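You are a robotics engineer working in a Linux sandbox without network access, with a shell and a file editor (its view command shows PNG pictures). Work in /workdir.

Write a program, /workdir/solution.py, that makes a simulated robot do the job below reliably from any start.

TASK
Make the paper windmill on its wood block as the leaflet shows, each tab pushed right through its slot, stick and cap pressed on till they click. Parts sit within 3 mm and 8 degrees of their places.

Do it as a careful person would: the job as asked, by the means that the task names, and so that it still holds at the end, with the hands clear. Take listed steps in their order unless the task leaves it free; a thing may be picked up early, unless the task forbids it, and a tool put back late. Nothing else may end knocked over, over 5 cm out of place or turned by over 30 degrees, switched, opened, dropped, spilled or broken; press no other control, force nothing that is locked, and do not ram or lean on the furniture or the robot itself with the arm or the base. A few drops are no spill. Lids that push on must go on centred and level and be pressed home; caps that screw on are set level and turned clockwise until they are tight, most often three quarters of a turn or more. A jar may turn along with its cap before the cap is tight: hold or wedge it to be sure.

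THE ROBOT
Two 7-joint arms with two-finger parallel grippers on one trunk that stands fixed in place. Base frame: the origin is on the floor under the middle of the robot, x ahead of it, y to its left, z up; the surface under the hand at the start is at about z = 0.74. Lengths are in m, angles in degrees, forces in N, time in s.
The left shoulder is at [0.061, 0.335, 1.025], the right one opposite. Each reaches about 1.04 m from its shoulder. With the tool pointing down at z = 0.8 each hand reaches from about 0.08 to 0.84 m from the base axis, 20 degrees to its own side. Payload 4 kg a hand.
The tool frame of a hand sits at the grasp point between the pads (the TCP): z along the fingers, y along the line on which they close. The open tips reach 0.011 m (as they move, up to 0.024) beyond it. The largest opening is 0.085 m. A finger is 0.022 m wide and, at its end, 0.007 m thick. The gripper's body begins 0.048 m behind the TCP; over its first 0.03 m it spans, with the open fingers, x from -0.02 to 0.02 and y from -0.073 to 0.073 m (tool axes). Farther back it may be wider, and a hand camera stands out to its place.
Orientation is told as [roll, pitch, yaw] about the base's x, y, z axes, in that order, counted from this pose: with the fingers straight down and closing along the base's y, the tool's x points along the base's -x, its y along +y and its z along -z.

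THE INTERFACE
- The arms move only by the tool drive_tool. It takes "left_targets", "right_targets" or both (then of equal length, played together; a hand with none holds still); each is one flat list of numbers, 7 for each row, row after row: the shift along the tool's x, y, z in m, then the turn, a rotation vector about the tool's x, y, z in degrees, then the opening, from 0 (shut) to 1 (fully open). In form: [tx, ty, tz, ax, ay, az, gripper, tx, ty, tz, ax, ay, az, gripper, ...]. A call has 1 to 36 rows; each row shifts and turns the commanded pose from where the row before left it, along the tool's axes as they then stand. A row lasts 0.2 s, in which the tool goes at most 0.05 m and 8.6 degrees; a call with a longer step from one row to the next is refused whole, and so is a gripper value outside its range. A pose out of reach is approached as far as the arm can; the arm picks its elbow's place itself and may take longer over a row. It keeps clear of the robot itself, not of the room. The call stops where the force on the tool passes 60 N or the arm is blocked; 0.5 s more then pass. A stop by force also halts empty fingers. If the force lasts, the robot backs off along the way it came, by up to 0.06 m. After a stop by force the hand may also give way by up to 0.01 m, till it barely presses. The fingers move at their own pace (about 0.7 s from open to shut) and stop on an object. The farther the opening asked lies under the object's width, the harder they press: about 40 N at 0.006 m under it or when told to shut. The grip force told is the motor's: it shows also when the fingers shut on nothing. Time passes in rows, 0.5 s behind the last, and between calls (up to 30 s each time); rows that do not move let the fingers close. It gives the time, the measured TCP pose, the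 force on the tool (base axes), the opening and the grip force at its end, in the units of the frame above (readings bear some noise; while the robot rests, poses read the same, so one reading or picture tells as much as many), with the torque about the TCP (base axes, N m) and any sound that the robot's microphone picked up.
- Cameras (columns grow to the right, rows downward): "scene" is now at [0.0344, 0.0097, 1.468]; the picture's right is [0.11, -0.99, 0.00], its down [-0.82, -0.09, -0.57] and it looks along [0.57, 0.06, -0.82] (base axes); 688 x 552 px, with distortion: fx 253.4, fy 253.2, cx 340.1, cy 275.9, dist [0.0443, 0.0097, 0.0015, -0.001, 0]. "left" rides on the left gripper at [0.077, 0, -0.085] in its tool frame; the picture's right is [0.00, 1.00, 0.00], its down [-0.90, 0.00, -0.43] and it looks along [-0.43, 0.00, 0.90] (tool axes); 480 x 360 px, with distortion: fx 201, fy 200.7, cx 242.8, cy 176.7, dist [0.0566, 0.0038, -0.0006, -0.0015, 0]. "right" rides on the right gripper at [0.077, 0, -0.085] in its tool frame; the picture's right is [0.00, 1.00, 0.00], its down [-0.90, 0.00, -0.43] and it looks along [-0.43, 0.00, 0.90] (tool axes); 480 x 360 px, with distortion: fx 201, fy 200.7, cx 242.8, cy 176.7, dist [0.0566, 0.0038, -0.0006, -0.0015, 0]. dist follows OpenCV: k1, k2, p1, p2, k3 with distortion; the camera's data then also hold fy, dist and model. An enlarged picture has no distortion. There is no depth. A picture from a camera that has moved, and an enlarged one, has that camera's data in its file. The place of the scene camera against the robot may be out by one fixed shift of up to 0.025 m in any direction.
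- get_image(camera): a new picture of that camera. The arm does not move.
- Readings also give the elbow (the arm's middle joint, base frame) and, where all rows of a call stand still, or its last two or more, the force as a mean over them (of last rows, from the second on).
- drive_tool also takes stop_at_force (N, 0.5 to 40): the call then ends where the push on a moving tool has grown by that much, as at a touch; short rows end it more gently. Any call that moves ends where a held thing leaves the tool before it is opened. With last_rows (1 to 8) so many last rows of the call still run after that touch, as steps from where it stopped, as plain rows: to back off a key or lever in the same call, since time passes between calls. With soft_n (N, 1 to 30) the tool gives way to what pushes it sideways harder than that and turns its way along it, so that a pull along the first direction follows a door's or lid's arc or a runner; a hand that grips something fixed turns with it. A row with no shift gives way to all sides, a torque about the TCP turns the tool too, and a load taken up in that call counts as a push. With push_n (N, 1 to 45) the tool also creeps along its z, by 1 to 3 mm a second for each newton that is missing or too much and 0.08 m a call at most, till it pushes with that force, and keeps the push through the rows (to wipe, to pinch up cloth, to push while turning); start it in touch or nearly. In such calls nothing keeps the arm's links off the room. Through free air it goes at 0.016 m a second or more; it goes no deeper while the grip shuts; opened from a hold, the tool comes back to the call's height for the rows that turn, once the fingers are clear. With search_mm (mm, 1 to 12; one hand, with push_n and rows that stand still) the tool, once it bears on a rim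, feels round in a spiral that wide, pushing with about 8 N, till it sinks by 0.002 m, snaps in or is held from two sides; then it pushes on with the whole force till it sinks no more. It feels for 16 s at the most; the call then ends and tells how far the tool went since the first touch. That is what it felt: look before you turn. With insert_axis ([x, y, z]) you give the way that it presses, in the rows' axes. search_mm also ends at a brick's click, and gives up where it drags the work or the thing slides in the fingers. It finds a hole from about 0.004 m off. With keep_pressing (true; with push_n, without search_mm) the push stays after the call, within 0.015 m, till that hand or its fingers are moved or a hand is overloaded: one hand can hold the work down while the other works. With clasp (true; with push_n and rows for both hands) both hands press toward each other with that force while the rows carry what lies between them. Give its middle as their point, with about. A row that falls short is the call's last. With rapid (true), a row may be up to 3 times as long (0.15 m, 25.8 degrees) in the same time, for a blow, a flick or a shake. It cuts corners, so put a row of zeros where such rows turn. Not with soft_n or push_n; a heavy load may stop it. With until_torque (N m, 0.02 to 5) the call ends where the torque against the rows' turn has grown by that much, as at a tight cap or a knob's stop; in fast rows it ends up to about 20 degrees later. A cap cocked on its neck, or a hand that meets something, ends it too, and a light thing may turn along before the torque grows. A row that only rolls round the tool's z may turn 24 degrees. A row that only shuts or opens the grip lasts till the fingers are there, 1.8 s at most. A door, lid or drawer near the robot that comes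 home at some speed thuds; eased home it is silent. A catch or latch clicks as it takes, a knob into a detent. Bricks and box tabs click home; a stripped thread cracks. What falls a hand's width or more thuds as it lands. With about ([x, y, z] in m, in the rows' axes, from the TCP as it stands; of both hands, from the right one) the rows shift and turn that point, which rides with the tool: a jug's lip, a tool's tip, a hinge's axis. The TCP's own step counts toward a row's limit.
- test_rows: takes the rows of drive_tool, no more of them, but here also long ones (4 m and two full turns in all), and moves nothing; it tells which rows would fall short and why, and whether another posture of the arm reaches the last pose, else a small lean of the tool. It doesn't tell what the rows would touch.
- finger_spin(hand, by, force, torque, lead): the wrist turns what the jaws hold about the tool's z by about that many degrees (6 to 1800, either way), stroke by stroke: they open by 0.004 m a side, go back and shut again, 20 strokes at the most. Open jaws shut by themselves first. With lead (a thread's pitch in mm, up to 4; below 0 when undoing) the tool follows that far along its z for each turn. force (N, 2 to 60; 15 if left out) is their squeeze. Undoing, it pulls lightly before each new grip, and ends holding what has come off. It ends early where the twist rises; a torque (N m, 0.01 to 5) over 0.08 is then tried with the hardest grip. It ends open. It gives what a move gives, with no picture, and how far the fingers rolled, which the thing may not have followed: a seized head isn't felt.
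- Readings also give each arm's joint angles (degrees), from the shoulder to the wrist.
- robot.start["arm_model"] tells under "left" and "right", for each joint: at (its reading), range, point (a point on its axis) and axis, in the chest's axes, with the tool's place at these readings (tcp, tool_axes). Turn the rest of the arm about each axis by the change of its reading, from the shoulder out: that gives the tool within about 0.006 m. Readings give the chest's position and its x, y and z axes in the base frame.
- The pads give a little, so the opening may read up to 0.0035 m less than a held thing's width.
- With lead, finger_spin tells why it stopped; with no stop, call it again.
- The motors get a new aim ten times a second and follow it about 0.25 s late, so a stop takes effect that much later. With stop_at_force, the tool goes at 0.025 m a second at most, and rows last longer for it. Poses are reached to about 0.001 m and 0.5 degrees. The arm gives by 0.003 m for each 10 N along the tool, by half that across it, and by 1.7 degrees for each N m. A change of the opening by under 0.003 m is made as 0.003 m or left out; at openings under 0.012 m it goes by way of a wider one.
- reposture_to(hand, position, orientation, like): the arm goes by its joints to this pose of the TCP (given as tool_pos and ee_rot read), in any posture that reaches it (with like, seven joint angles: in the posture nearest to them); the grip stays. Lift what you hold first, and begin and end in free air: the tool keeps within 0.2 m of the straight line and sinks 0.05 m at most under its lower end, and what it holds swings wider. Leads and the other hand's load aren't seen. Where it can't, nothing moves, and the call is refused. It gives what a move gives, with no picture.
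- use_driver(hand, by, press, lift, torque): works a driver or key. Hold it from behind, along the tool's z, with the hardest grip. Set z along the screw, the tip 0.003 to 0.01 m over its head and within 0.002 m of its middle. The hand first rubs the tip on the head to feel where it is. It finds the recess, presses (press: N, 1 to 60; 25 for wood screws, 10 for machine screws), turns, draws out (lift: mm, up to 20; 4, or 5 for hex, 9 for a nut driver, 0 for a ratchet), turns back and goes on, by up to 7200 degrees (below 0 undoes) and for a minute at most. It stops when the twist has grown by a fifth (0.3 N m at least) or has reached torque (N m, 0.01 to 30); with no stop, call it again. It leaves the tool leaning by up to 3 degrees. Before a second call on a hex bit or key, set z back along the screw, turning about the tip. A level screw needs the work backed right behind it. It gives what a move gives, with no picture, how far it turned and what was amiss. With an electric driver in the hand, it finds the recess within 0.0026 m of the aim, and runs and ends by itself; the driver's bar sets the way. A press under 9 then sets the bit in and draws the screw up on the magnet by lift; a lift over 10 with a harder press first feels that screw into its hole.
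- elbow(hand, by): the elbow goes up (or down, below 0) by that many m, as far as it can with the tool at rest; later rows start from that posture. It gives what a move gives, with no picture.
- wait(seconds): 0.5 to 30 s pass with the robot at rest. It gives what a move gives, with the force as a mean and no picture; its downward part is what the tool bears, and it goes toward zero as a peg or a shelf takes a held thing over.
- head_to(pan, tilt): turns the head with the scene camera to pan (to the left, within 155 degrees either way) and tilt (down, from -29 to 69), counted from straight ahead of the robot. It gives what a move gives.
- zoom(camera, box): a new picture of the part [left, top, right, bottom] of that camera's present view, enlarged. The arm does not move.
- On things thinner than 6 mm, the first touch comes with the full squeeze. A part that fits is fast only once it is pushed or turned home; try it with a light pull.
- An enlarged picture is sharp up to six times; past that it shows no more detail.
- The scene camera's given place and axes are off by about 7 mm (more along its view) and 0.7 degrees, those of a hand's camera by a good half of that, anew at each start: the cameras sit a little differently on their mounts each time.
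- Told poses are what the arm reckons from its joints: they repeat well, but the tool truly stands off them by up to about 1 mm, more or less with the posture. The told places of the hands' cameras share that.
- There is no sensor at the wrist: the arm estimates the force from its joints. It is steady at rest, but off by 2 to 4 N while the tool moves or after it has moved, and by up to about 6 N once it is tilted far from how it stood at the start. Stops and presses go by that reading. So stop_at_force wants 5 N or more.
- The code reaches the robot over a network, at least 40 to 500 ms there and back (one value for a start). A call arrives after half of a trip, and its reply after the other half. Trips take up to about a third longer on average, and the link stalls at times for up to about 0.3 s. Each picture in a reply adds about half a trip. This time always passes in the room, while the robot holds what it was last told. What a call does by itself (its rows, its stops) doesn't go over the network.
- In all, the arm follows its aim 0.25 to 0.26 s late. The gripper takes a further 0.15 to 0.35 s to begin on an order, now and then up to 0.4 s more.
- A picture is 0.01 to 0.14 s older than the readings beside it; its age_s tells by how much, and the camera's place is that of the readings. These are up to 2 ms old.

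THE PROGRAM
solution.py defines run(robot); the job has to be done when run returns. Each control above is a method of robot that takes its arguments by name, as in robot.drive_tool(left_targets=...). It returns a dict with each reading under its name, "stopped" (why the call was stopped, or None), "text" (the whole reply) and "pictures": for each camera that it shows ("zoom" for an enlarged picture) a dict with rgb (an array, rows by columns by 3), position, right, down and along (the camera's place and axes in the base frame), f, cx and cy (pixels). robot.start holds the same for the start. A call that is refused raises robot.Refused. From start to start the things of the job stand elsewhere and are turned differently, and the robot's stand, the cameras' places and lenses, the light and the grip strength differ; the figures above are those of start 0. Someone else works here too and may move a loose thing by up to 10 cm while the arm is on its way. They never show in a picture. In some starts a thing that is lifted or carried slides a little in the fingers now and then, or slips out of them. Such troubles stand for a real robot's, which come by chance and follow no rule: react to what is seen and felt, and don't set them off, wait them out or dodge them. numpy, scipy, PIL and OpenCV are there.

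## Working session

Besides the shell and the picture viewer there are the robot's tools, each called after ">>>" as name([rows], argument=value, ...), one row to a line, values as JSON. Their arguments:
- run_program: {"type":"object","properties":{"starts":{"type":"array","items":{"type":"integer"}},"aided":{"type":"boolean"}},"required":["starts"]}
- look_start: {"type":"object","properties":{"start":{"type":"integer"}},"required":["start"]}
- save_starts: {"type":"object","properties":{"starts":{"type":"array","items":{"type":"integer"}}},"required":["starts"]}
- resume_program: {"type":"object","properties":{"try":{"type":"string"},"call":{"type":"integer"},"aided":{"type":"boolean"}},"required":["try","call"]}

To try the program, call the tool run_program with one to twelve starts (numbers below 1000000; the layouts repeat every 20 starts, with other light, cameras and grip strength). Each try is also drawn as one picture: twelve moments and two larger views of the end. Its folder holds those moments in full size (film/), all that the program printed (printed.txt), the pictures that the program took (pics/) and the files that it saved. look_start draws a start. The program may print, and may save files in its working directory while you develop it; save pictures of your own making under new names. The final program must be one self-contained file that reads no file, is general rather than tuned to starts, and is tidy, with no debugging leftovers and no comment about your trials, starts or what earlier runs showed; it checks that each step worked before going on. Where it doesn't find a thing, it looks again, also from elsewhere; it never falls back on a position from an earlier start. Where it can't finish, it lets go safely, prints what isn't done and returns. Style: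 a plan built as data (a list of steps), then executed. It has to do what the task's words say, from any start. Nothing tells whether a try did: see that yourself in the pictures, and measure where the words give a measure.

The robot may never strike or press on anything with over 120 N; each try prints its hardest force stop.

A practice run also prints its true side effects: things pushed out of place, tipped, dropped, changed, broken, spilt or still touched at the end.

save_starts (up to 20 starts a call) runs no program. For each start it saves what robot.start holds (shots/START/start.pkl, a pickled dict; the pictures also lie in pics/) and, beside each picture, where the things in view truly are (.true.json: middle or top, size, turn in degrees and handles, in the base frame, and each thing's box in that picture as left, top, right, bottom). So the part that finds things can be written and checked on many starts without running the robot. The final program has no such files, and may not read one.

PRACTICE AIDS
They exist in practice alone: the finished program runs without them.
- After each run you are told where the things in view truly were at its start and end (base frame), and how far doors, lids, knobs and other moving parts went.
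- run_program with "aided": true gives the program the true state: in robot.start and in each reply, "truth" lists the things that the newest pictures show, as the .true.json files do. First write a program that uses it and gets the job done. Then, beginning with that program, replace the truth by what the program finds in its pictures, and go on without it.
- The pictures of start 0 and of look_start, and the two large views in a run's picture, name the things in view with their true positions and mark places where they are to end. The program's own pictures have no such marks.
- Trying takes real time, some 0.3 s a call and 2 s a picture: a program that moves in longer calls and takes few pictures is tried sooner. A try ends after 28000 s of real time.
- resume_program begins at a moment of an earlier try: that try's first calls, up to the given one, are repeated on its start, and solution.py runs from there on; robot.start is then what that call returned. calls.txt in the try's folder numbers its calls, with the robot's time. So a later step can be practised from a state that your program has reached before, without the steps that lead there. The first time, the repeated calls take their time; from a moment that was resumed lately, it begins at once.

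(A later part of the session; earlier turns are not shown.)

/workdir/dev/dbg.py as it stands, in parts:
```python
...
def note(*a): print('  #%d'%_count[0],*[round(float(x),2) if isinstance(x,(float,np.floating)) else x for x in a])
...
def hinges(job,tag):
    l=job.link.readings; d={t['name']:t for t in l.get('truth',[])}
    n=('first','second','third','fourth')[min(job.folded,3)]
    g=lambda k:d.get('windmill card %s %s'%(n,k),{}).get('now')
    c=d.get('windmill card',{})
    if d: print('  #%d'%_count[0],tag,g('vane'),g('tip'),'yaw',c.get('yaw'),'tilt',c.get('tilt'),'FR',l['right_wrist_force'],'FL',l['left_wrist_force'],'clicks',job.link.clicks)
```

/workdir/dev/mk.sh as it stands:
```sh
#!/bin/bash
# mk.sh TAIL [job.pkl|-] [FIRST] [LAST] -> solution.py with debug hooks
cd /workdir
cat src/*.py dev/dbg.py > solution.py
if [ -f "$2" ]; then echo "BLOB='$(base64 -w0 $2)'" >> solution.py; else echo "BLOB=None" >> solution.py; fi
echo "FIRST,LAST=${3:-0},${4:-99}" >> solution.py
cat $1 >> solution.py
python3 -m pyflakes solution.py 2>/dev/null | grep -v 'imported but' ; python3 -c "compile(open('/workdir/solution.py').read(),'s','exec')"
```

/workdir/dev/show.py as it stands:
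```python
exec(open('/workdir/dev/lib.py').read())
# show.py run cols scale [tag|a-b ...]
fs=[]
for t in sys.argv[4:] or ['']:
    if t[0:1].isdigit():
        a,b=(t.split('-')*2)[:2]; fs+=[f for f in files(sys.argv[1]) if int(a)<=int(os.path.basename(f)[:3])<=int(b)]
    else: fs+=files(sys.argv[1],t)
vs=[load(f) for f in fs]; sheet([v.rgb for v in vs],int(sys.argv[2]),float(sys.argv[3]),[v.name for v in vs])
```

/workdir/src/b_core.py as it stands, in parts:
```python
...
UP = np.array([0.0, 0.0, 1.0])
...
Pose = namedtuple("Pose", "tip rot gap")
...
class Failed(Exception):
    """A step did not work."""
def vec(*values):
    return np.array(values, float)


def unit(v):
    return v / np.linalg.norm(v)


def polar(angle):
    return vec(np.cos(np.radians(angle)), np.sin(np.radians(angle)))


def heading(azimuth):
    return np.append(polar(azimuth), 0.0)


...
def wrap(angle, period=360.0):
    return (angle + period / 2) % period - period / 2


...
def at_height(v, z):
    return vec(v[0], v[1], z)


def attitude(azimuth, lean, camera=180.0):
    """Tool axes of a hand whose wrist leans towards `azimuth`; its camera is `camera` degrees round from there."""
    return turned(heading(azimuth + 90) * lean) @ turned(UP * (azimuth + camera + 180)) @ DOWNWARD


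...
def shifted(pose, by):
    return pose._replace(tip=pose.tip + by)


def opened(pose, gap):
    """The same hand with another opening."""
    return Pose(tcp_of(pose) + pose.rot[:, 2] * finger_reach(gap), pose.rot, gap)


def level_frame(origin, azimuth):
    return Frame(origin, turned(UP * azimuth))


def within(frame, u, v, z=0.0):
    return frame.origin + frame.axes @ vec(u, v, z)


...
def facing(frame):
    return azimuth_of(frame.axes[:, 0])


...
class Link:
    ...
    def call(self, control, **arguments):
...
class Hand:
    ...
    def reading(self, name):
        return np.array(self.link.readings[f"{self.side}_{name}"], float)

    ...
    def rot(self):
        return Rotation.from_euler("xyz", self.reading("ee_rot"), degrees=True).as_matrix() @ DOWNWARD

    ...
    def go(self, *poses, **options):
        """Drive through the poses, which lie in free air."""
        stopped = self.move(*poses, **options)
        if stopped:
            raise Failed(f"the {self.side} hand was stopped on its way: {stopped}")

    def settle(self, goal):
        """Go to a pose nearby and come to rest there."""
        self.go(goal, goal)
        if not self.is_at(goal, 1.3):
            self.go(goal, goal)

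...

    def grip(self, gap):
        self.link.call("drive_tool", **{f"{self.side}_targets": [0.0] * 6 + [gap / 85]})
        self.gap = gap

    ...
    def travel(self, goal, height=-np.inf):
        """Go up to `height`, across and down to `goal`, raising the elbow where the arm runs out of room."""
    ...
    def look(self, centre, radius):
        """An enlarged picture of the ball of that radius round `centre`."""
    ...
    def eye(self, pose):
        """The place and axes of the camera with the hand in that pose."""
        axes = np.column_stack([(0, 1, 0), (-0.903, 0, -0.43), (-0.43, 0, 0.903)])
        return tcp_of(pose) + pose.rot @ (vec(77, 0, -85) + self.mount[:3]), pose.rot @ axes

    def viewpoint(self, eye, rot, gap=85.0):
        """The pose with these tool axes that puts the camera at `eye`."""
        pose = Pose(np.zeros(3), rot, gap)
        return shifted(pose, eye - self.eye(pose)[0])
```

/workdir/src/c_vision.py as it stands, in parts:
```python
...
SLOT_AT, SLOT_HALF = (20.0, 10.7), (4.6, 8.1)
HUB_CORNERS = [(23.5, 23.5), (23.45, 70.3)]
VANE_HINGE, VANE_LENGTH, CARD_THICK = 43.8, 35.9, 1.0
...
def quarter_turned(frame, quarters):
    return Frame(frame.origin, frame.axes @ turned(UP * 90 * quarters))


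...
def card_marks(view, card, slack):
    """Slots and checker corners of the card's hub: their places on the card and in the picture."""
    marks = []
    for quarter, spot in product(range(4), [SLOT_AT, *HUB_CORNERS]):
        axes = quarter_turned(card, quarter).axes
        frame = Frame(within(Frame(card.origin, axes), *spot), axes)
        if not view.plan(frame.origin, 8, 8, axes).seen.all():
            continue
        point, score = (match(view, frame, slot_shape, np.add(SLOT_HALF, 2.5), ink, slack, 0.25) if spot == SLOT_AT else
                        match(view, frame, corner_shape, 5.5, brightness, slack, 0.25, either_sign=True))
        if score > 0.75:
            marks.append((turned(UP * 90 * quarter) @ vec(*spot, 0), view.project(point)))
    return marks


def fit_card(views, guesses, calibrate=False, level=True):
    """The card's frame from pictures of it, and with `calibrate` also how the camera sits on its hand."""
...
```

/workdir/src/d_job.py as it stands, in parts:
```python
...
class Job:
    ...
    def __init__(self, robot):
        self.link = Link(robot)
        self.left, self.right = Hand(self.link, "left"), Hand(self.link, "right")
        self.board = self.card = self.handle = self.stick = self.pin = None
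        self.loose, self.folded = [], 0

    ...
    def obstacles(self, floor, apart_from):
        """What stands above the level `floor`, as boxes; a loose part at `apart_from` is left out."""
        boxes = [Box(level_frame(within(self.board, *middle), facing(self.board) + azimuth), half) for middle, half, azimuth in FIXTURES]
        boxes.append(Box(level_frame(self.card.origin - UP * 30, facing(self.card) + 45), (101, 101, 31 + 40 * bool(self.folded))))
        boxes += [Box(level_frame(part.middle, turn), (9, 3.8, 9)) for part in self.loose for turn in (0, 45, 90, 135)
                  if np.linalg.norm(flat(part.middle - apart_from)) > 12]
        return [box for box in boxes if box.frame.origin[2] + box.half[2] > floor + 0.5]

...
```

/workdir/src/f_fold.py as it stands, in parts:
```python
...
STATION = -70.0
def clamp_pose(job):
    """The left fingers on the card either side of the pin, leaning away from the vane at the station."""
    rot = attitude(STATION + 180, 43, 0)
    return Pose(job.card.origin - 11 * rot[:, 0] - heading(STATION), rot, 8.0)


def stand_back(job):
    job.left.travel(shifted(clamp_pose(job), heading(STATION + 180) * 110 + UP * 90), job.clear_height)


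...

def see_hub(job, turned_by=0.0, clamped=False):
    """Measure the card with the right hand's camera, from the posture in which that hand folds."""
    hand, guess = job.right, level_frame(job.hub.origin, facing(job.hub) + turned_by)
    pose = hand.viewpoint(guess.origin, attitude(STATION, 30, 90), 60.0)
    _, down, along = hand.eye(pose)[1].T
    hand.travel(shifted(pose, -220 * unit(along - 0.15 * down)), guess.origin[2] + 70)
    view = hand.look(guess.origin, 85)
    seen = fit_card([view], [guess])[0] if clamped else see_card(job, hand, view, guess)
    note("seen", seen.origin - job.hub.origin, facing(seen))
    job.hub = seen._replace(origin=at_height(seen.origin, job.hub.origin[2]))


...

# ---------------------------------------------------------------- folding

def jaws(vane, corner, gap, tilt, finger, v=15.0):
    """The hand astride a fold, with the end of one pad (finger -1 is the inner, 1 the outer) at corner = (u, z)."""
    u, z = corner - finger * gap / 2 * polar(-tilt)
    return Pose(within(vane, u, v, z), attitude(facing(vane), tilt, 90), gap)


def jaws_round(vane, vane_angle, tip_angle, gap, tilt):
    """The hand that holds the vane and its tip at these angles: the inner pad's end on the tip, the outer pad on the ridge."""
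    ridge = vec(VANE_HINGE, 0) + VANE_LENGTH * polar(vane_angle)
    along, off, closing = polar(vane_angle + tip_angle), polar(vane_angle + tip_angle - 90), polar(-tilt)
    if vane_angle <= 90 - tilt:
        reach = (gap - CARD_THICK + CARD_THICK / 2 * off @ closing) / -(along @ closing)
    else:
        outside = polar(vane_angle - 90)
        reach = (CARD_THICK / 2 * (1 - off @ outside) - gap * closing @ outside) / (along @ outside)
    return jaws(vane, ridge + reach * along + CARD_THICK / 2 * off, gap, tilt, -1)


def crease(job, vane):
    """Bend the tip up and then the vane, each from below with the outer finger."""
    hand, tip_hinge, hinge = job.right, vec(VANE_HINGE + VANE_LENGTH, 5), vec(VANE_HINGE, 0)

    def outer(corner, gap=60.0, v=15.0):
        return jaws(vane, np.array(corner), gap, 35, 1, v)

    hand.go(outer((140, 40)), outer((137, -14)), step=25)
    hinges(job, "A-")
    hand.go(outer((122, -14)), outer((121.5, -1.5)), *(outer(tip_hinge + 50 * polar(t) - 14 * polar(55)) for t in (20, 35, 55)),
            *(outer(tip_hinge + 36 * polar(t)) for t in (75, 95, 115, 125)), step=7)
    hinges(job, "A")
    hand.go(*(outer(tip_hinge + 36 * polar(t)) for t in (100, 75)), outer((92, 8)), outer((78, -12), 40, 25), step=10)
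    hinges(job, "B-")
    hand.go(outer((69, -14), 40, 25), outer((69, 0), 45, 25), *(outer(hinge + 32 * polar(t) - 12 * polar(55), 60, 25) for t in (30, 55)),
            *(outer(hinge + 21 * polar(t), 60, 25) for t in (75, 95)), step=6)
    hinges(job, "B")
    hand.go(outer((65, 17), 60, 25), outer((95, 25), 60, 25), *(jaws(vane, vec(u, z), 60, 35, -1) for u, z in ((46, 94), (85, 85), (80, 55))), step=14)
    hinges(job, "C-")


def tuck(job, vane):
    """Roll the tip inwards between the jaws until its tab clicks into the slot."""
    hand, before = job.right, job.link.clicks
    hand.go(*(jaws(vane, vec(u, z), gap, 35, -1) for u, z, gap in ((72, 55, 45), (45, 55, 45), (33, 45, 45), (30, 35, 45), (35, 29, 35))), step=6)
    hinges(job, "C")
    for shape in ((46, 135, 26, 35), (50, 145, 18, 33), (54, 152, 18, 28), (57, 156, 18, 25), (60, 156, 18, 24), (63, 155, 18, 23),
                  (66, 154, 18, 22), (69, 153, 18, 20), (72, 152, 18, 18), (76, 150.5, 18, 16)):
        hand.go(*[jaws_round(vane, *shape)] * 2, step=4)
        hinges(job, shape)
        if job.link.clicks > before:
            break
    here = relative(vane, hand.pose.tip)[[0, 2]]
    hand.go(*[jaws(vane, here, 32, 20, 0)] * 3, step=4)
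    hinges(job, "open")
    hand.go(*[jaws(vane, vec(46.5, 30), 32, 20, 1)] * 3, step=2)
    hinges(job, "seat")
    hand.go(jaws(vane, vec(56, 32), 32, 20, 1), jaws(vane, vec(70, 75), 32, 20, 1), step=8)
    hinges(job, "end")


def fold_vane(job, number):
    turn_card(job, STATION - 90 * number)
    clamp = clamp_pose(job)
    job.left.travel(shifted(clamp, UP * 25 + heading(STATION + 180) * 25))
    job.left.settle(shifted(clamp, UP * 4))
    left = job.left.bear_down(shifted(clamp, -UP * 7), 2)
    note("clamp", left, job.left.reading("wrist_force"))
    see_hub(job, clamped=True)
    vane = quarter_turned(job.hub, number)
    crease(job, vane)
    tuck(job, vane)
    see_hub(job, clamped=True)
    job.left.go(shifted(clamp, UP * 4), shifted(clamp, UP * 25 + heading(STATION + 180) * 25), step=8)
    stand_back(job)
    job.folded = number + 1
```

View /tmp/m.png

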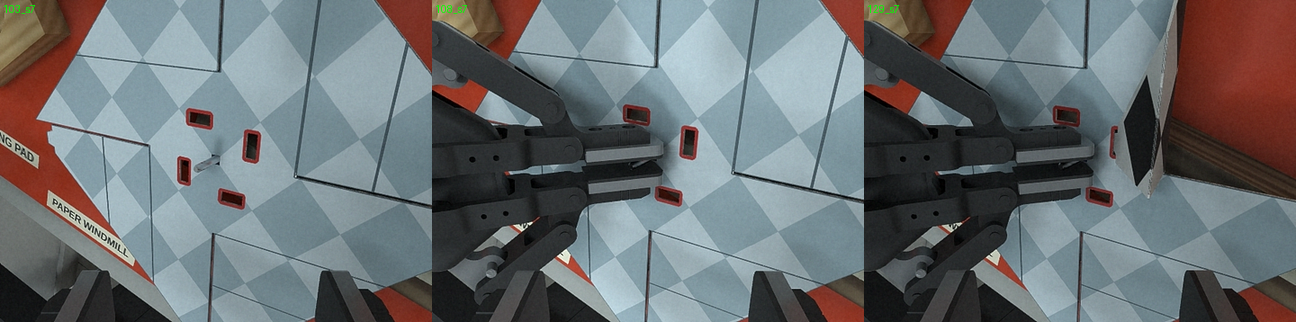

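>>> resume_program(try="024_start5", call=131, aided=true)

```text
start 5: the program ran to its end; ended at 393 s after 101 calls; force stops 0; side effects: none; picture: runs/025_start5/film.png
truly, at the start (base frame, m): hub bead middle [0.543, 0.384, 0.748], turned -178.0 degrees; hub bead middle [0.64, 0.303, 0.757], turned 37.0 degrees; windmill card middle [0.575, 0.065, 0.776], turned -45.0 degrees; pinned stick middle [0.577, 0.23, 0.781], turned 0.0 degrees; pin cap middle [0.71, 0.324, 0.76], turned 125.0 degrees; windmill card fourth tip middle [0.521, -0.021, 0.776], turned to -0.0 degrees (shut 149.0, open 0.0); windmill card third vane middle [0.503, 0.079, 0.776], turned to -0.0 degrees (shut 80.0, open 0.0); windmill card third tip middle [0.489, 0.119, 0.776], turned to -0.0 degrees (shut 149.0, open 0.0); windmill card fourth vane middle [0.561, -0.007, 0.776], turned to -0.0 degrees (shut 80.0, open 0.0); windmill card second vane middle [0.589, 0.137, 0.776], turned to -0.0 degrees (shut 80.0, open 0.0); paper windmill board middle [0.575, -0.055, 0.765], turned -90.0 degrees; windmill card second tip middle [0.629, 0.152, 0.776], turned to -0.0 degrees (shut 149.0, open 0.0); windmill card first vane middle [0.647, 0.051, 0.776], turned to -0.0 degrees (shut 80.0, open 0.0)
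truly, at the end (base frame, m): hub bead middle [0.543, 0.384, 0.748], turned -178.0 degrees; windmill card middle [0.575, -0.175, 0.806], turned 10.0 degrees; pinned stick middle [0.575, -0.237, 0.809], turned -90.0 degrees; pin cap middle [0.71, 0.324, 0.76], turned 125.0 degrees; windmill card first tip middle [0.609, -0.147, 0.827], turned to 148.4 degrees (shut 149.0, open 0.0); windmill card second tip middle [0.542, -0.114, 0.841], turned to 87.9 degrees (shut 149.0, open 0.0); windmill card third tip middle [0.541, -0.204, 0.827], turned to 149.2 degrees (shut 149.0, open 0.0); windmill card first vane middle [0.615, -0.127, 0.823], turned to 78.7 degrees (shut 80.0, open 0.0); windmill card third vane middle [0.535, -0.224, 0.823], turned to 76.3 degrees (shut 80.0, open 0.0); windmill card second vane middle [0.525, -0.124, 0.814], turned to 29.3 degrees (shut 80.0, open 0.0); windmill card fourth vane middle [0.625, -0.229, 0.806], turned to -0.0 degrees (shut 80.0, open 0.0); windmill card fourth tip middle [0.614, -0.27, 0.806], turned to -0.0 degrees (shut 149.0, open 0.0); paper windmill board middle [0.575, -0.055, 0.765], turned -90.0 degrees; bamboo handle middle [0.575, -0.348, 0.791], turned -90.0 degrees; paper windmill leaflet middle [0.898, -0.128, 0.873], turned -95.0 degrees
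truly, parts that move: windmill card fourth tip turns from 149 (shut) to 0 (open) degrees: -0 at the start, -0 to -0 on the way, -0 at the end; windmill card third vane turns from 80 (shut) to 0 (open) degrees: -0 at the start, -0.1 to 87.8 on the way, 76.3 at the end; windmill card third tip turns from 149 (shut) to 0 (open) degrees: -0 at the start, -0 to 152.9 on the way, 149.2 at the end; windmill card fourth vane turns from 80 (shut) to 0 (open) degrees: -0 at the start, -0 to -0 on the way, -0 at the end; windmill card second vane turns from 80 (shut) to 0 (open) degrees: -0 at the start, -0 to 82.2 on the way, 29.3 at the end; windmill card second tip turns from 149 (shut) to 0 (open) degrees: -0 at the start, -0 to 153.4 on the way, 87.9 at the end; windmill card first vane turns from 80 (shut) to 0 (open) degrees: -0 at the start, -0 to 88.2 on the way, 78.7 at the end; windmill card first tip turns from 149 (shut) to 0 (open) degrees: -0 at the start, -0 to 152.9 on the way, 148.4 at the end
.88] 110.78
  #179 A- -0.1 -0.0 yaw 110.0 tilt 1 FR [0.5, 0.2, -1.8] FL [-1.0, 1.3, 8.8] clicks 0
  #180 A 9.5 115.3 yaw 110.0 tilt 2 FR [1.4, 1.4, 0.8] FL [-1.0, 1.6, 8.9] clicks 0
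  #181 B- 2.3 57.5 yaw 110.0 tilt 1 FR [0.8, -0.6, -1.9] FL [-0.7, 1.3, 8.6] clicks 0
  #182 B 87.8 55.5 yaw 111.0 tilt 5 FR [0.3, -2.4, -1.4] FL [-1.4, 1.9, 9.1] clicks 0
  #183 C- 42.1 56.8 yaw 111.0 tilt 1 FR [0.1, 0.1, -0.4] FL [-0.7, 0.8, 8.4] clicks 0
  #184 C 51.6 124.6 yaw 111.0 tilt 0 FR [-0.2, -1.6, 2.0] FL [-0.6, 1.0, 8.6] clicks 0
  #185 (46, 135, 26, 35) 47.5 130.5 yaw 111.0 tilt 0 FR [0.9, -1.8, 1.7] FL [-1.0, 0.9, 8.7] clicks 0
  #186 (50, 145, 18, 33) 52.8 139.5 yaw 111.0 tilt 0 FR [0.4, -0.6, 0.1] FL [-0.6, 0.8, 8.6] clicks 0
  #187 (54, 152, 18, 28) 55.1 147.9 yaw 111.0 tilt 1 FR [0.3, -1.1, 0.2] FL [-0.7, 1.0, 8.6] clicks 0
  #188 (57, 156, 18, 25) 57.4 152.7 yaw 111.0 tilt 1 FR [-2.1, -0.6, -0.3] FL [-0.9, 1.1, 8.7] clicks 0
  #189 (60, 156, 18, 24) 61.4 152.7 yaw 111.0 tilt 1 FR [-1.7, -1.4, 0.5] FL [-0.5, 0.4, 8.3] clicks 0
  #190 (63, 155, 18, 23) 62.6 152.9 yaw 111.0 tilt 1 FR [0.2, -0.7, -1.0] FL [-0.8, 1.1, 8.7] clicks 0
  #191 (66, 154, 18, 22) 65.9 150.8 yaw 111.0 tilt 1 FR [0.1, -2.8, 0.8] FL [-1.0, 1.5, 8.8] clicks 0
  #192 (69, 153, 18, 20) 67.3 150.9 yaw 112.0 tilt 2 FR [-0.1, -0.6, -1.7] FL [-0.9, 1.6, 8.7] clicks 0
  #193 (72, 152, 18, 18) 72.4 150.3 yaw 111.0 tilt 2 FR [0.8, -2.2, -0.5] FL [-1.6, 1.9, 8.9] clicks 0
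  #194 (76, 150.5, 18, 16) 76.6 149.4 yaw 111.0 tilt 2 FR [1.3, -1.8, -0.1] FL [-1.6, 2.1, 9.0] clicks 1
  #195 open 76.6 149.4 yaw 111.0 tilt 1 FR [-0.5, -0.9, 0.9] FL [-0.9, 1.6, 8.7] clicks 1
  #196 seat 76.6 149.4 yaw 111.0 tilt 7 FR [0.5, -0.9, -0.6] FL [-1.6, 2.1, 9.2] clicks 1
  #197 end 76.6 149.4 yaw 111.0 tilt 1 FR [1.0, 1.5, -3.2] FL [-0.8, 0.7, 8.8] clicks 1
  #199 seen [ 0.34 -0.2  -1.1 ] 111.74
== saved s9 after call 201 t 347.7
  #208 seen [-0.68  0.9   0.18] 20.25
  #211 clamp 6.83 [-1.8  2.2 11.1]
Trying to fold vane 4 and push its tab through its slot: too little of the card is in view.
  #217 clamp 6.86 [-3.1  2.2  9.6]
Trying to fold vane 4 and push its tab through its slot: too little of the card is in view.
  #223 clamp 6.99 [-3.3  2.8 10. ]
Trying to fold vane 4 and push its tab through its slot: too little of the card is in view.
  #229 clamp 6.99 [-2.1  1.1  9.2]
Trying to fold vane 4 and push its tab through its slot: too little of the card is in view.
NOT DONE fold vane 4 and push its tab through its slot
```

```bash
cd /workdir; head -34 runs/025_start5/printed.txt | cut -c1-120; python3 dev/show.py 025 3 0.9 139-213
```

```text
  #138 seen [-0.45  1.93  0.11] -159.07
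  #141 clamp 6.79 [-2.3  1.6  9.6]
  #143 seen [-0.07 -1.21 -0.54] -159.16
  #144 A- -0.0 -0.0 yaw -160.0 tilt 1 FR [0.3, -0.9, -1.1] FL [-1.2, 1.0, 9.4] clicks 0
  #145 A 8.6 117.4 yaw -159.0 tilt 3 FR [-0.2, -1.2, -0.2] FL [-1.4, 1.2, 9.4] clicks 0
  #146 B- 1.3 58.1 yaw -159.0 tilt 1 FR [-0.1, -0.1, -0.5] FL [-1.1, 0.9, 9.4] clicks 0
  #147 B 82.2 56.5 yaw -158.0 tilt 7 FR [2.3, -3.3, -1.4] FL [-2.1, 2.0, 10.0] clicks 0
  #148 C- 39.1 57.9 yaw -158.0 tilt 1 FR [0.2, 0.3, -0.1] FL [-1.1, 0.3, 9.2] clicks 0
  #149 C 50.8 124.0 yaw -158.0 tilt 0 FR [0.3, 0.4, -0.7] FL [-1.0, 0.4, 9.4] clicks 0
  #150 (46, 135, 26, 35) 47.9 130.5 yaw -158.0 tilt 0 FR [-0.1, -1.5, -1.0] FL [-1.1, 0.3, 9.3] clicks 0
  #151 (50, 145, 18, 33) 51.9 138.8 yaw -158.0 tilt 0 FR [-0.5, -1.1, -1.6] FL [-1.2, 0.6, 9.5] clicks 0
  #152 (54, 152, 18, 28) 54.8 148.3 yaw -158.0 tilt 0 FR [-1.3, 0.5, -1.0] FL [-1.2, 0.5, 9.5] clicks 0
  #153 (57, 156, 18, 25) 58.4 152.4 yaw -158.0 tilt 1 FR [0.6, -1.2, -1.3] FL [-1.2, 0.6, 9.4] clicks 0
  #154 (60, 156, 18, 24) 59.8 153.4 yaw -158.0 tilt 1 FR [0.0, -0.7, 0.0] FL [-1.1, 0.5, 9.4] clicks 0
  #155 (63, 155, 18, 23) 63.7 151.9 yaw -158.0 tilt 1 FR [0.8, -1.0, -0.2] FL [-1.1, 0.6, 9.4] clicks 0
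  #156 (66, 154, 18, 22) 65.5 151.2 yaw -158.0 tilt 2 FR [-0.3, -0.9, -0.8] FL [-1.3, 0.7, 9.5] clicks 0
  #157 (69, 153, 18, 20) 66.9 151.6 yaw -158.0 tilt 2 FR [0.1, -1.2, 2.5] FL [-1.2, 1.0, 9.4] clicks 0
  #158 (72, 152, 18, 18) 68.5 151.4 yaw -158.0 tilt 3 FR [-0.8, -0.2, 1.0] FL [-1.1, 1.0, 9.5] clicks 0
  #159 (76, 150.5, 18, 16) 70.2 151.3 yaw -158.0 tilt 3 FR [-0.4, -2.2, 0.4] FL [-1.4, 1.6, 9.8] clicks 0
  #160 open 60.4 143.1 yaw -158.0 tilt 1 FR [0.3, -0.7, -0.9] FL [-1.4, 1.3, 9.5] clicks 0
  #161 seat 71.0 140.1 yaw -158.0 tilt 11 FR [-1.5, -0.9, -2.4] FL [-1.7, 2.1, 10.6] clicks 0
  #162 end 39.2 89.2 yaw -158.0 tilt 1 FR [-0.3, 0.2, -2.0] FL [-1.3, 0.8, 9.4] clicks 0
  #164 seen [ 0.41 -0.13 -0.77] -157.76
== saved s8 after call 166 t 282.3
  #173 seen [ 0.04  1.68 -0.  ] 110.87
  #176 clamp 6.89 [-1.8  2.1 10.3]
  #178 seen [ 0.66 -0.98 -0.88] 110.78
  #179 A- -0.1 -0.0 yaw 110.0 tilt 1 FR [0.5, 0.2, -1.8] FL [-1.0, 1.3, 8.8] clicks 0
  #180 A 9.5 115.3 yaw 110.0 tilt 2 FR [1.4, 1.4, 0.8] FL [-1.0, 1.6, 8.9] clicks 0
  #181 B- 2.3 57.5 yaw 110.0 tilt 1 FR [0.8, -0.6, -1.9] FL [-0.7, 1.3, 8.6] clicks 0
  #182 B 87.8 55.5 yaw 111.0 tilt 5 FR [0.3, -2.4, -1.4] FL [-1.4, 1.9, 9.1] clicks 0
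  #183 C- 42.1 56.8 yaw 111.0 tilt 1 FR [0.1, 0.1, -0.4] FL [-0.7, 0.8, 8.4] clicks 0
  #184 C 51.6 124.6 yaw 111.0 tilt 0 FR [-0.2, -1.6, 2.0] FL [-0.6, 1.0, 8.6] clicks 0
  #185 (46, 135, 26, 35) 47.5 130.5 yaw 111.0 tilt 0 FR [0.9, -1.8, 1.7] FL [-1.0, 0.9, 8.7] clicks 0
```

View /tmp/m.png

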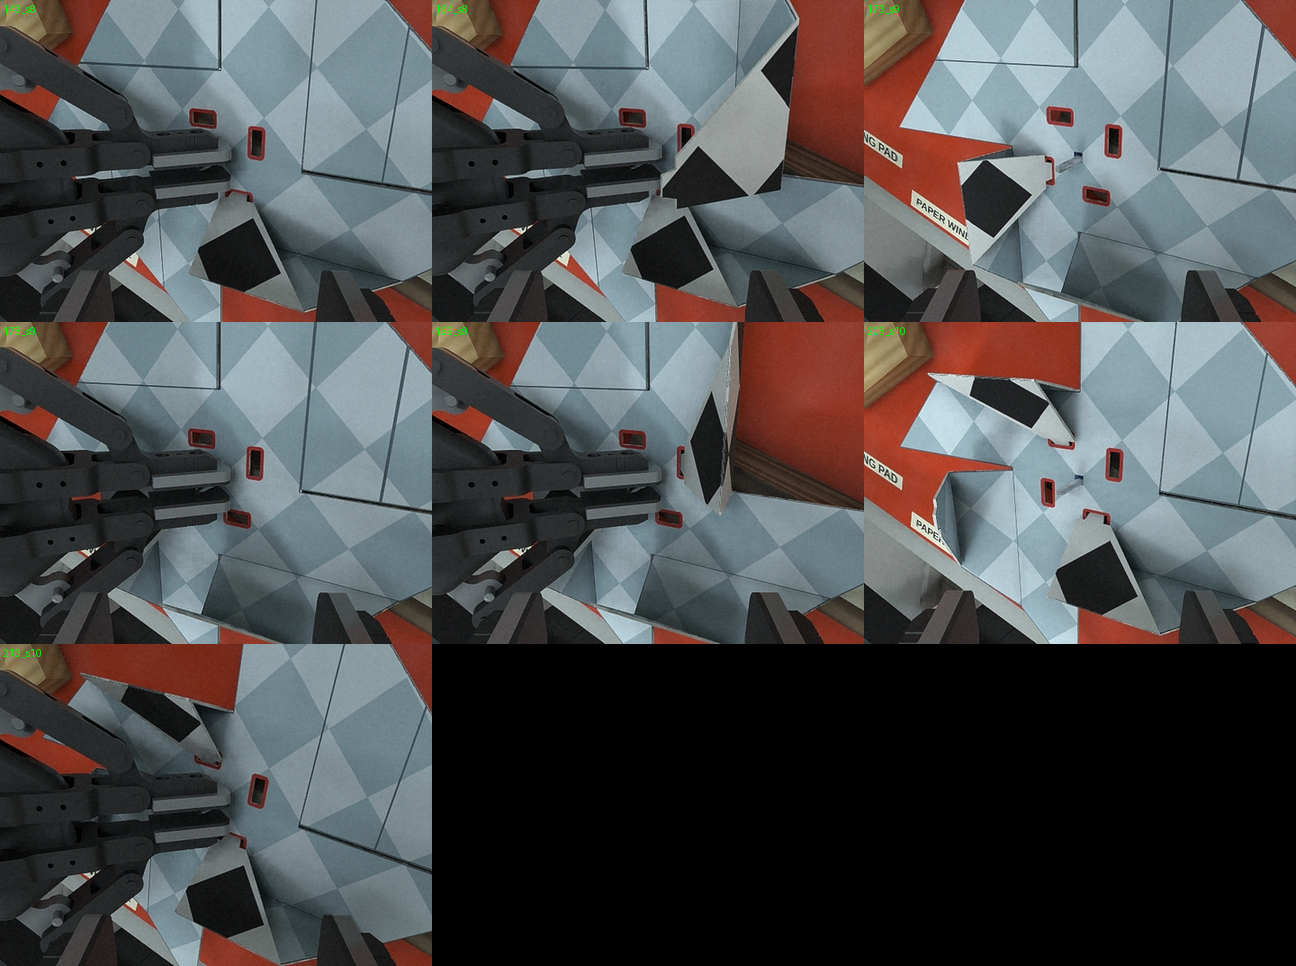

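```bash
cd /workdir; cat runs/014*/printed.txt | cut -c1-170; cat runs/015*/printed.txt | cut -c1-100; python3 - <<'E'
import numpy as np
cs=lambda t:np.array([np.cos(np.radians(t)),np.sin(np.radians(t))])
for a,b in [(79.4,148.1),(76.6,149.4),(74.9,152.4),(81.8,148.6),(80,149),(70.2,151.3),(73.2,150)]:
    r=np.array([43.8,0])+35.9*cs(a); print(a,b,(r+50.3*cs(a+b)).round(1),(r+44.7*cs(a+b)).round(1))
E
```

```text
((46, 135, 26, 35), array([38.2, 25.8]), np.float64(30.5)) (44.4, 132.7) (-43.0, 0) [-0.6, -0.2, -0.7] 0.0263  
((50, 145, 18, 33), array([42.7, 21.6]), np.float64(24.9)) (50.5, 144.4) (-43.0, 0) [-0.1, -0.3, 1.2] 0.0163  
((54, 152, 18, 28), array([39.3, 17.1]), np.float64(28.2)) (54.2, 151.2) (-43.0, 0) [-0.6, -1.5, 0.3] 0.0163  
((57, 156, 18, 25), array([36.8, 13.5]), np.float64(31.3)) (57.0, 156.6) (-43.0, 0) [0.2, 0.2, -0.2] 0.0163  
((60, 156, 18, 24), array([34.7, 12. ]), np.float64(33.1)) (60.4, 155.6) (-43.0, 0) [-0.8, -0.7, 0.3] 0.0163  
((63, 155, 18, 23), array([32.9, 11.3]), np.float64(34.2)) (63.6, 154.5) (-43.0, 0) [-0.6, -1.9, -0.9] 0.0163  
((66, 154, 18, 22), array([31.1, 10.5]), np.float64(35.3)) (65.6, 154.7) (-43.0, 0) [0.0, -1.7, 0.6] 0.0163  
((69, 153, 18, 20), array([30.1, 10.3]), np.float64(35.3)) (69.1, 152.4) (-43.0, 0) [-0.9, -0.8, -0.6] 0.0163  
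((72, 152, 18, 18), array([29.2, 10. ]), np.float64(35.3)) (71.0, 153.4) (-43.0, 0) [0.3, -1.1, 0.1] 0.0163 heard: click 
((76, 150.5, 18, 16), array([28.3, 10.1]), np.float64(34.6)) (71.7, 153.4) (-43.0, 0) [-2.2, -5.3, 0.8] 0.0166  
((80, 149.5, 18, 14), array([27.9, 10.2]), np.float64(33.5)) (74.6, 152.5) (-43.0, 0) [-3.3, -7.2, 0.5] 0.0166  
((82, 149.5, 18, 14), array([27.6,  9.7]), np.float64(33.4)) (74.8, 152.5) (-43.0, 0) [-3.6, -7.4, 0.6] 0.0166  
end (74.9, 152.4) (-43.0, 0) [1.0, -0.6, -0.5] 0.0318  
55 (74.8, 152.4) (-43.0, 0) [-0.4, -0.8, -0.3] 0.0318  
53 (74.8, 152.4) (-43.0, 0) [-0.2, -0.8, 0.9] 0.0318  
52 (74.8, 152.4) (-43.0, 0) [-0.8, -1.7, -0.6] 0.0318  
51 (74.9, 152.3) (-43.0, 0) [-1.9, -2.9, 0.7] 0.0326  
50 (76.1, 152.1) (-43.0, 0) [-2.9, -4.4, 2.0] 0.0329  
49 (78.0, 151.5) (-43.0, 0) [-4.3, -5.2, 2.2] 0.0329  
48 (78.2, 151.4) (-43.0, 0) [-3.6, -7.5, 2.0] 0.0329  
47 (81.8, 148.6) (-43.0, 0) [-3.5, -5.4, 2.4] 0.0329  
46 (81.9, 148.5) (-43.0, 0) [-5.8, -7.0, 2.3] 0.0333  
45 (83.1, 147.5) (-43.0, 0) [-6.4, -9.4, 2.6] 0.0337  
55 (83.2, 147.4) (-43.0, 0) [-1.4, -1.1, -1.1] 0.0318  
47 (83.1, 147.3) (-44.0, 0) [-0.2, 1.0, 0.3] 0.0318  
50 (81.4, 147.4) (-44.0, 0) [2.2, 2.8, 0.2] 0.0326  
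52 (79.0, 148.3) (-44.0, 0) [2.8, 2.3, 0.9] 0.0326  
54 (50.5, 120.6) (-44.0, 0) [-1.2, -0.3, -0.2] 0.0318  
56 (48.7, 115.5) (-44.0, 0) [1.5, -2.1, 0.5] 0.0318  
58 (44.6, 113.7) (-44.0, 0) [-0.3, -0.6, -0.6] 0.0318  
44 (52.3, 121.6) (-44.0, 0) [-0.2, -0.5, 0.1] 0.0318  
79.4 148.1 [16.4 -1.8] [20.2  2.3]
76.6 149.4 [17.2 -1.3] [21.1  2.8]
74.9 152.4 [19.  -2.3] [22.8  1.8]
81.8 148.6 [16.9 -3.2] [20.4  1.1]
80 149 [17.  -2.6] [20.7  1.6]
70.2 151.3 [18.3  0.4] [22.5  4.2]
73.2 150 [17.5 -0.1] [21.6  3.8]
```

```bash
cd /workdir; cat runs/024_start5/log.txt runs/025_start5/log.txt | awk '$4=="r"' | sed -E 's/^([0-9]+) .* w ([0-9.]+) .*/\1:\2/' | tr '\n' ' '; grep -n "heard" runs/02[45]_start5/log.txt | cut -c1-60; tail -3 runs/025_start5/calls.txt | cut -c1-300
```

```text
97:0.0 98:0.0 99:0.0 100:0.0 101:0.0 102:0.0604 107:0.0604 109:0.0604 110:0.0608 111:0.0404 112:0.0612 113:0.0604 114:0.0348 115:0.026 116:0.018 117:0.018 118:0.018 119:0.018 120:0.018 121:0.018 122:0.018 123:0.018 124:0.018 125:0.032 126:0.0324 127:0.032 128:0.06 132:0.0 133:0.0 134:0.0 135:0.0 136:0.0 137:0.0608 142:0.0608 144:0.0608 145:0.0608 146:0.0396 147:0.0604 148:0.0596 149:0.0356 150:0.0256 151:0.0176 152:0.0176 153:0.0176 154:0.0176 155:0.0176 156:0.018 157:0.018 158:0.018 159:0.018 160:0.032 161:0.032 162:0.032 163:0.06 167:0.0 168:0.0 169:0.0 170:0.0 171:0.0 172:0.0604 177:0.0604 179:0.0604 180:0.0604 181:0.04 182:0.0604 183:0.06 184:0.0356 185:0.0264 186:0.0176 187:0.0176 188:0.0176 189:0.0176 190:0.0176 191:0.0176 192:0.0176 193:0.018 194:0.018 195:0.032 196:0.032 197:0.032 198:0.06 202:0.0 203:0.0 204:0.0 205:0.0 206:0.0 207:0.0604 212:0.0604 218:0.0604 224:0.0604 230:0.0604 runs/024_start5/log.txt:27:125 s7 205.3 r 3 [ 602.4 -212.8  
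runs/025_start5/log.txt:58:194 s9 335.4 r 2 [ 605.3 -208.9  
230 391.1 s drive_tool
231 391.2 s zoom
232 392.7 s drive_tool
```

```bash
cd /workdir; python3 - <<'E'
p='src/b_core.py'; s=open(p).read()
s=s.replace('''    def grip(self, gap):
''','''    def keep_pressing(self, force):
        """Press straight down, and go on pressing until this hand is moved."""
        self.link.call("drive_tool", **{f"{self.side}_targets": ([0.0] * 6 + [self.gap / 85]) * 8},
                       push_n=force, insert_axis=(-self.rot[2]).tolist(), keep_pressing=True)

    def grip(self, gap):
''')
open(p,'w').write(s)

p='src/c_vision.py'; s=open(p).read()
s=s.replace("HUB_CORNERS = [(23.5, 23.5), (23.45, 70.3)]","CHECKER_CORNERS = [(23.5, 23.5), (23.45, 70.3), (70.4, 23.5)]")
s=s.replace("[SLOT_AT, *HUB_CORNERS]","[SLOT_AT, *CHECKER_CORNERS]")
s=s.replace('''"""Slots and checker corners of the card's hub: their places on the card and in the picture."""''','''"""The slots and checker corners that are in view: their places on the card and in the picture."""''')
open(p,'w').write(s)

p='src/f_fold.py'; s=open(p).read()
s=s.replace("job.card.origin - 11 * rot[:, 0] - heading(STATION), rot, 8.0)","job.card.origin - 11 * rot[:, 0], rot, 8.0)")
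a=s.index("def see_hub("); b=s.index("# ---------------------------------------------------------------- folding")
s=s[:a]+'''def see_hub(job, turned_by=0.0):
    """Measure the card with the right hand's camera, from the posture in which that hand folds."""
    hand, middle = job.right, job.hub.origin + 15 * heading(STATION)
    pose = hand.viewpoint(middle, attitude(STATION, 30, 90), 60.0)
    _, down, along = hand.eye(pose)[1].T
    hand.travel(shifted(pose, -220 * unit(along - 0.15 * down)), middle[2] + 70)
    view = hand.look(middle, 100)
    guess = max((level_frame(job.hub.origin, facing(job.hub) + turned_by + off) for off in sorted(range(-40, 41, 4), key=abs)),
                key=lambda guess: len(card_marks(view, guess, 4.5)))
    seen = fit_card([view], [guess])[0]
    note("seen", seen.origin - job.card.origin, facing(seen), len(card_marks(view, seen, 2)))
    job.hub = seen._replace(origin=at_height(seen.origin, (seen.origin[2] + job.hub.origin[2]) / 2))
    return view


def turn_card(job, azimuth):
    """Push the card round with the shut fingers until its first vane points that way."""
    hand = job.right
    for _ in range(7):
        by = np.clip(wrap(azimuth - facing(job.hub)), -100, 100)
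        if abs(by) < 4:
            return
        number = round(wrap(-110 - by / 2 - facing(job.hub)) / 90) % 4
        vane = quarter_turned(job.hub, number)
        u, v, normal = (112, -27.5, -45) if by > 0 else (105, -1, 90) if number in job.creased else (107, 32.5, 45)

        def pusher(angle, clear=0.0):
            frame = level_frame(vane.origin, facing(vane) + angle)
            tip = within(frame, *(vec(u, v) + (11 + clear) * polar(normal)), -5)
            return Pose(tip, attitude(facing(frame) + wrap(normal - 90, 180), 0, 90), 0.0)

        hand.travel(shifted(pusher(0, 8), UP * 12), job.hub.origin[2] + 60)
        hand.go(pusher(0, 8), step=8)
        slow = by - np.clip(by, -6, 6)
        hand.go(*(pusher(angle) for angle in np.linspace(0, slow, int(abs(slow) / 6) + 2)), step=8)
        hand.go(pusher(by), pusher(by, 8), step=2.5)
        hand.go(shifted(pusher(by, 8), UP * 65), step=25)
        see_hub(job, by)
    raise Failed("the card did not turn as far as it should")


'''+s[b:]
a=s.index("def jaws_round("); b=s.index("def crease(")
s=s[:a]+'''def ridge_of(vane_angle):
    return vec(VANE_HINGE, 0) + VANE_LENGTH * polar(vane_angle)


def jaws_round(vane, vane_angle, tip_angle, tilt, width):
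    """The hand that holds the vane and its tip at these angles: the inner pad's end on the tip, the outer pad on the vane."""
    along, off, closing = polar(vane_angle + tip_angle), polar(vane_angle + tip_angle - 90), polar(-tilt)
    span = width + PAD_ROUNDING
    if vane_angle <= 90 - tilt:
        reach = (span - CARD_THICK + CARD_THICK / 2 * off @ closing) / -(along @ closing)
    else:
        outside = polar(vane_angle - 90)
        reach = (CARD_THICK / 2 * (1 - off @ outside) - span * closing @ outside) / (along @ outside)
    return jaws(vane, ridge_of(vane_angle) + reach * along + CARD_THICK / 2 * off + PAD_ROUNDING / 2 * closing, width, tilt, -1)


'''+s[b:]
s=s.replace('''# ---------------------------------------------------------------- folding
''','''# ---------------------------------------------------------------- folding

# The ends of the pads are rounded, so they hold a fold as if they were this much farther apart.
PAD_ROUNDING = 1.7
# Angles of the vane, of its tip and of the hand, on the way to the slot and on into it.
TO_THE_SLOT = [(54, 152, 28), (60, 156, 24), (66, 155, 22)]
INTO_THE_SLOT = [(69, 153.5, 20), (72, 152.5, 18), (75, 152, 16), (78, 151.5, 15), (80, 152, 14)]

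''')
a=s.index("def tuck(")
s=s[:a]+'''def tuck(job, vane):
    """Roll the tip inwards between the jaws until its tab clicks into the slot; tells whether it did."""
    hand, before = job.right, job.link.clicks
    hand.go(*(jaws(vane, vec(u, z), gap, 35, -1) for u, z, gap in ((72, 55, 45), (45, 55, 45), (33, 45, 45), (30, 35, 45), (35, 29, 35))),
            jaws_round(vane, 46, 135, 35, 24), *[jaws_round(vane, 50, 145, 33, 16)] * 3, step=6)
    hinges(job, "C")
    width = hand.width
    for shapes in (TO_THE_SLOT, *([shape] for shape in INTO_THE_SLOT)):
        poses = [jaws_round(vane, *shape, width)._replace(gap=hand.gap) for shape in shapes]
        hand.go(*poses, poses[-1], step=2.5)
        hinges(job, (shapes[-1], width))
        if job.link.clicks > before:
            break
    clear = opened(hand.pose, 34)
    hand.go(clear, clear, clear, shifted(clear, -50 * clear.rot[:, 2] + 8 * vane.axes[:, 0]), step=12)
    hinges(job, "out")
    return job.link.clicks > before


def seat(job, vane):
    """Push the ridge towards the hub with the shut fingertips, which drives the tab right through."""
    home = jaws(vane, ridge_of(80) + 0.7 * polar(45), 0, 45, 0, 22)
    outward = vane.axes[:, 0]
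    job.right.go(shifted(home, 18 * outward + UP * 30), *[shifted(home, 12 * outward + UP * 4)] * 2, shifted(home, 8 * outward), step=12)
    job.right.go(*[shifted(home, -2.5 * outward)] * 3, step=2)
    hinges(job, "seat")
    job.right.go(shifted(home, 4 * outward + UP * 6), shifted(home, 15 * outward + UP * 35), step=8)
    hinges(job, "end")


def fold_vane(job, number):
    """Bring the vane to the station, hold the card down with the left hand and fold the vane with the right."""
    job.now = number
    turn_card(job, STATION - 90 * number)
    clamp = clamp_pose(job)
    job.left.travel(shifted(clamp, UP * 25 + heading(STATION + 180) * 25))
    job.left.settle(shifted(clamp, UP * 3))
    job.left.keep_pressing(22)
    note("clamp", job.left.pose.tip - clamp.tip, job.left.reading("wrist_force"))
    see_hub(job)
    vane = quarter_turned(job.hub, number)
    job.creased.add(number)
    crease(job, vane)
    if tuck(job, vane):
        seat(job, vane)
    see_hub(job)
    job.left.go(shifted(clamp, UP * 4), shifted(clamp, UP * 25 + heading(STATION + 180) * 25), step=8)
    stand_back(job)
'''
open(p,'w').write(s)
p='src/d_job.py'; s=open(p).read()
s=s.replace("self.loose, self.folded = [], 0","self.loose, self.creased = [], set()").replace("bool(self.folded)","bool(self.creased)")
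s=s.replace("self.board = self.card = self.handle","self.board = self.card = self.hub = self.handle")
open(p,'w').write(s)
p='dev/dbg.py'; s=open(p).read()
s=s.replace("[min(job.folded,3)]","[job.now]")
open(p,'w').write(s)
E
dev/mk.sh dev/t1.py runs/023_start5/job_s6.pkl 7 10
```

```text
(no output)
```

>>> resume_program(try="023_start5", call=96, aided=true)

```text
start 5: the program ran to its end; ended at 427 s after 129 calls; force stops 0; side effects: none; picture: runs/026_start5/film.png
truly, at the start (base frame, m): hub bead middle [0.543, 0.384, 0.748], turned -178.0 degrees; hub bead middle [0.64, 0.303, 0.757], turned 37.0 degrees; windmill card middle [0.575, 0.065, 0.776], turned -45.0 degrees; pinned stick middle [0.577, 0.23, 0.781], turned 0.0 degrees; pin cap middle [0.71, 0.324, 0.76], turned 125.0 degrees; windmill card fourth tip middle [0.521, -0.021, 0.776], turned to -0.0 degrees (shut 149.0, open 0.0); windmill card third vane middle [0.503, 0.079, 0.776], turned to -0.0 degrees (shut 80.0, open 0.0); windmill card third tip middle [0.489, 0.119, 0.776], turned to -0.0 degrees (shut 149.0, open 0.0); windmill card fourth vane middle [0.561, -0.007, 0.776], turned to -0.0 degrees (shut 80.0, open 0.0); windmill card second vane middle [0.589, 0.137, 0.776], turned to -0.0 degrees (shut 80.0, open 0.0); paper windmill board middle [0.575, -0.055, 0.765], turned -90.0 degrees; windmill card second tip middle [0.629, 0.152, 0.776], turned to -0.0 degrees (shut 149.0, open 0.0); windmill card first vane middle [0.647, 0.051, 0.776], turned to -0.0 degrees (shut 80.0, open 0.0)
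truly, at the end (base frame, m): hub bead middle [0.543, 0.384, 0.748], turned -178.0 degrees; windmill card middle [0.576, -0.175, 0.806], turned 21.0 degrees; pinned stick middle [0.576, -0.237, 0.809], turned -90.0 degrees; pin cap middle [0.71, 0.324, 0.76], turned 125.0 degrees; windmill card second tip middle [0.54, -0.146, 0.827], turned to 150.9 degrees (shut 149.0, open 0.0); windmill card first tip middle [0.607, -0.139, 0.827], turned to 152.2 degrees (shut 149.0, open 0.0); windmill card third tip middle [0.547, -0.211, 0.827], turned to 151.5 degrees (shut 149.0, open 0.0); windmill card fourth tip middle [0.612, -0.204, 0.827], turned to 151.1 degrees (shut 149.0, open 0.0); windmill card second vane middle [0.52, -0.145, 0.822], turned to 72.7 degrees (shut 80.0, open 0.0); windmill card first vane middle [0.608, -0.119, 0.822], turned to 70.7 degrees (shut 80.0, open 0.0); windmill card third vane middle [0.546, -0.231, 0.822], turned to 73.6 degrees (shut 80.0, open 0.0); windmill card fourth vane middle [0.632, -0.206, 0.822], turned to 74.0 degrees (shut 80.0, open 0.0); bamboo handle middle [0.575, -0.348, 0.791], turned -90.0 degrees; paper windmill board middle [0.575, -0.055, 0.765], turned -90.0 degrees; paper windmill leaflet middle [0.898, -0.128, 0.873], turned -95.0 degrees
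truly, parts that move: windmill card fourth tip turns from 149 (shut) to 0 (open) degrees: -0 at the start, -0 to 152.2 on the way, 151.1 at the end; windmill card third vane turns from 80 (shut) to 0 (open) degrees: -0 at the start, -0.2 to 93.9 on the way, 73.6 at the end; windmill card third tip turns from 149 (shut) to 0 (open) degrees: -0 at the start, -0 to 152.9 on the way, 151.5 at the end; windmill card fourth vane turns from 80 (shut) to 0 (open) degrees: -0 at the start, -0.1 to 91.7 on the way, 74 at the end; windmill card second vane turns from 80 (shut) to 0 (open) degrees: -0 at the start, -0 to 93 on the way, 72.7 at the end; windmill card second tip turns from 149 (shut) to 0 (open) degrees: -0 at the start, -0 to 152.7 on the way, 150.9 at the end; windmill card first vane turns from 80 (shut) to 0 (open) degrees: -0 at the start, -0 to 93.6 on the way, 70.7 at the end; windmill card first tip turns from 149 (shut) to 0 (open) degrees: -0 at the start, -0 to 153 on the way, 152.2 at the end
2.0 tilt 1 FR [0.2, -1.9, -2.0] FL [-5.2, 4.9, 22.8] clicks 2
  #169 C- 44.8 57.4 yaw 112.0 tilt 1 FR [-0.3, -0.3, 0.0] FL [-4.5, 4.4, 21.9] clicks 2
  #170 C 54.8 140.4 yaw 112.0 tilt 1 FR [-0.1, -0.8, -0.2] FL [-4.4, 4.0, 20.6] clicks 2
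  #171 ((66, 155, 22), 16.0) 70.4 152.9 yaw 112.0 tilt 1 FR [0.5, -1.3, 1.1] FL [-4.5, 4.2, 22.2] clicks 2
  #172 ((69, 153.5, 20), 16.0) 74.0 151.9 yaw 112.0 tilt 1 FR [-0.6, -3.1, -1.1] FL [-5.0, 5.0, 22.5] clicks 3
  #173 out 74.0 151.9 yaw 112.0 tilt 1 FR [-0.4, 0.4, -1.4] FL [-4.6, 4.2, 22.1] clicks 3
  #175 seat 74.0 151.9 yaw 112.0 tilt 1 FR [0.0, -0.7, 0.1] FL [-4.3, 4.2, 22.1] clicks 3
  #176 end 74.0 151.9 yaw 112.0 tilt 0 FR [-0.2, 2.6, -1.5] FL [-4.6, 4.4, 21.7] clicks 3
  #178 seen [ 2.98 -0.61 -0.22] 112.67 5
== saved s9 after call 180 t 343.9
  #187 seen [0.65 0.94 1.09] 20.87 6
  #190 clamp [ 2.11 -1.21 -0.77] [-5.4  6.1 21.7]
  #192 seen [ 1.87 -1.18  0.33] 20.9 5
  #193 A- -0.1 -0.0 yaw 20.0 tilt 0 FR [-1.7, -0.2, -1.2] FL [-4.6, 5.7, 20.0] clicks 3
  #194 A 7.8 117.5 yaw 21.0 tilt 1 FR [0.8, -1.3, -0.8] FL [-4.7, 6.4, 21.9] clicks 3
  #195 B- 1.3 58.8 yaw 21.0 tilt 0 FR [1.5, -0.7, 1.2] FL [-4.3, 5.9, 21.4] clicks 3
  #196 B 91.7 58.6 yaw 21.0 tilt 3 FR [1.4, -0.5, -1.1] FL [-4.1, 5.9, 20.9] clicks 3
  #197 C- 43.8 58.5 yaw 21.0 tilt 0 FR [-0.4, 0.3, -1.3] FL [-3.6, 5.6, 21.1] clicks 3
  #198 C 53.1 140.3 yaw 21.0 tilt 0 FR [1.5, 0.0, 0.8] FL [-4.1, 6.1, 22.0] clicks 3
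  #199 ((66, 155, 22), 15.6) 69.2 152.2 yaw 21.0 tilt 0 FR [1.6, -3.0, 1.0] FL [-4.0, 6.1, 21.5] clicks 3
  #200 ((69, 153.5, 20), 15.6) 74.1 151.3 yaw 21.0 tilt 1 FR [1.8, -3.7, 0.0] FL [-4.1, 6.3, 21.9] clicks 4
  #201 out 74.1 151.3 yaw 21.0 tilt 0 FR [0.6, -0.4, 0.6] FL [-4.1, 6.2, 21.8] clicks 4
  #203 seat 74.1 151.3 yaw 21.0 tilt 0 FR [0.9, -0.7, -1.3] FL [-3.8, 6.0, 22.5] clicks 4
  #204 end 74.1 151.2 yaw 21.0 tilt 0 FR [0.0, -1.1, -2.1] FL [-3.9, 5.2, 20.8] clicks 4
Trying to fold vane 4 and push its tab through its slot: too little of the card is in view.
  #210 clamp [ 1.9  -0.48 -0.91] [-5.2  6.7 20.7]
Trying to fold vane 4 and push its tab through its slot: too little of the card is in view.
  #216 clamp [ 1.62 -1.11 -0.67] [-4.4  4.9 23.3]
Trying to fold vane 4 and push its tab through its slot: too little of the card is in view.
  #222 clamp [ 2.55 -0.6  -0.93] [-5.2  7.8 22.5]
Trying to fold vane 4 and push its tab through its slot: too little of the card is in view.
NOT DONE fold vane 4 and push its tab through its slot
```

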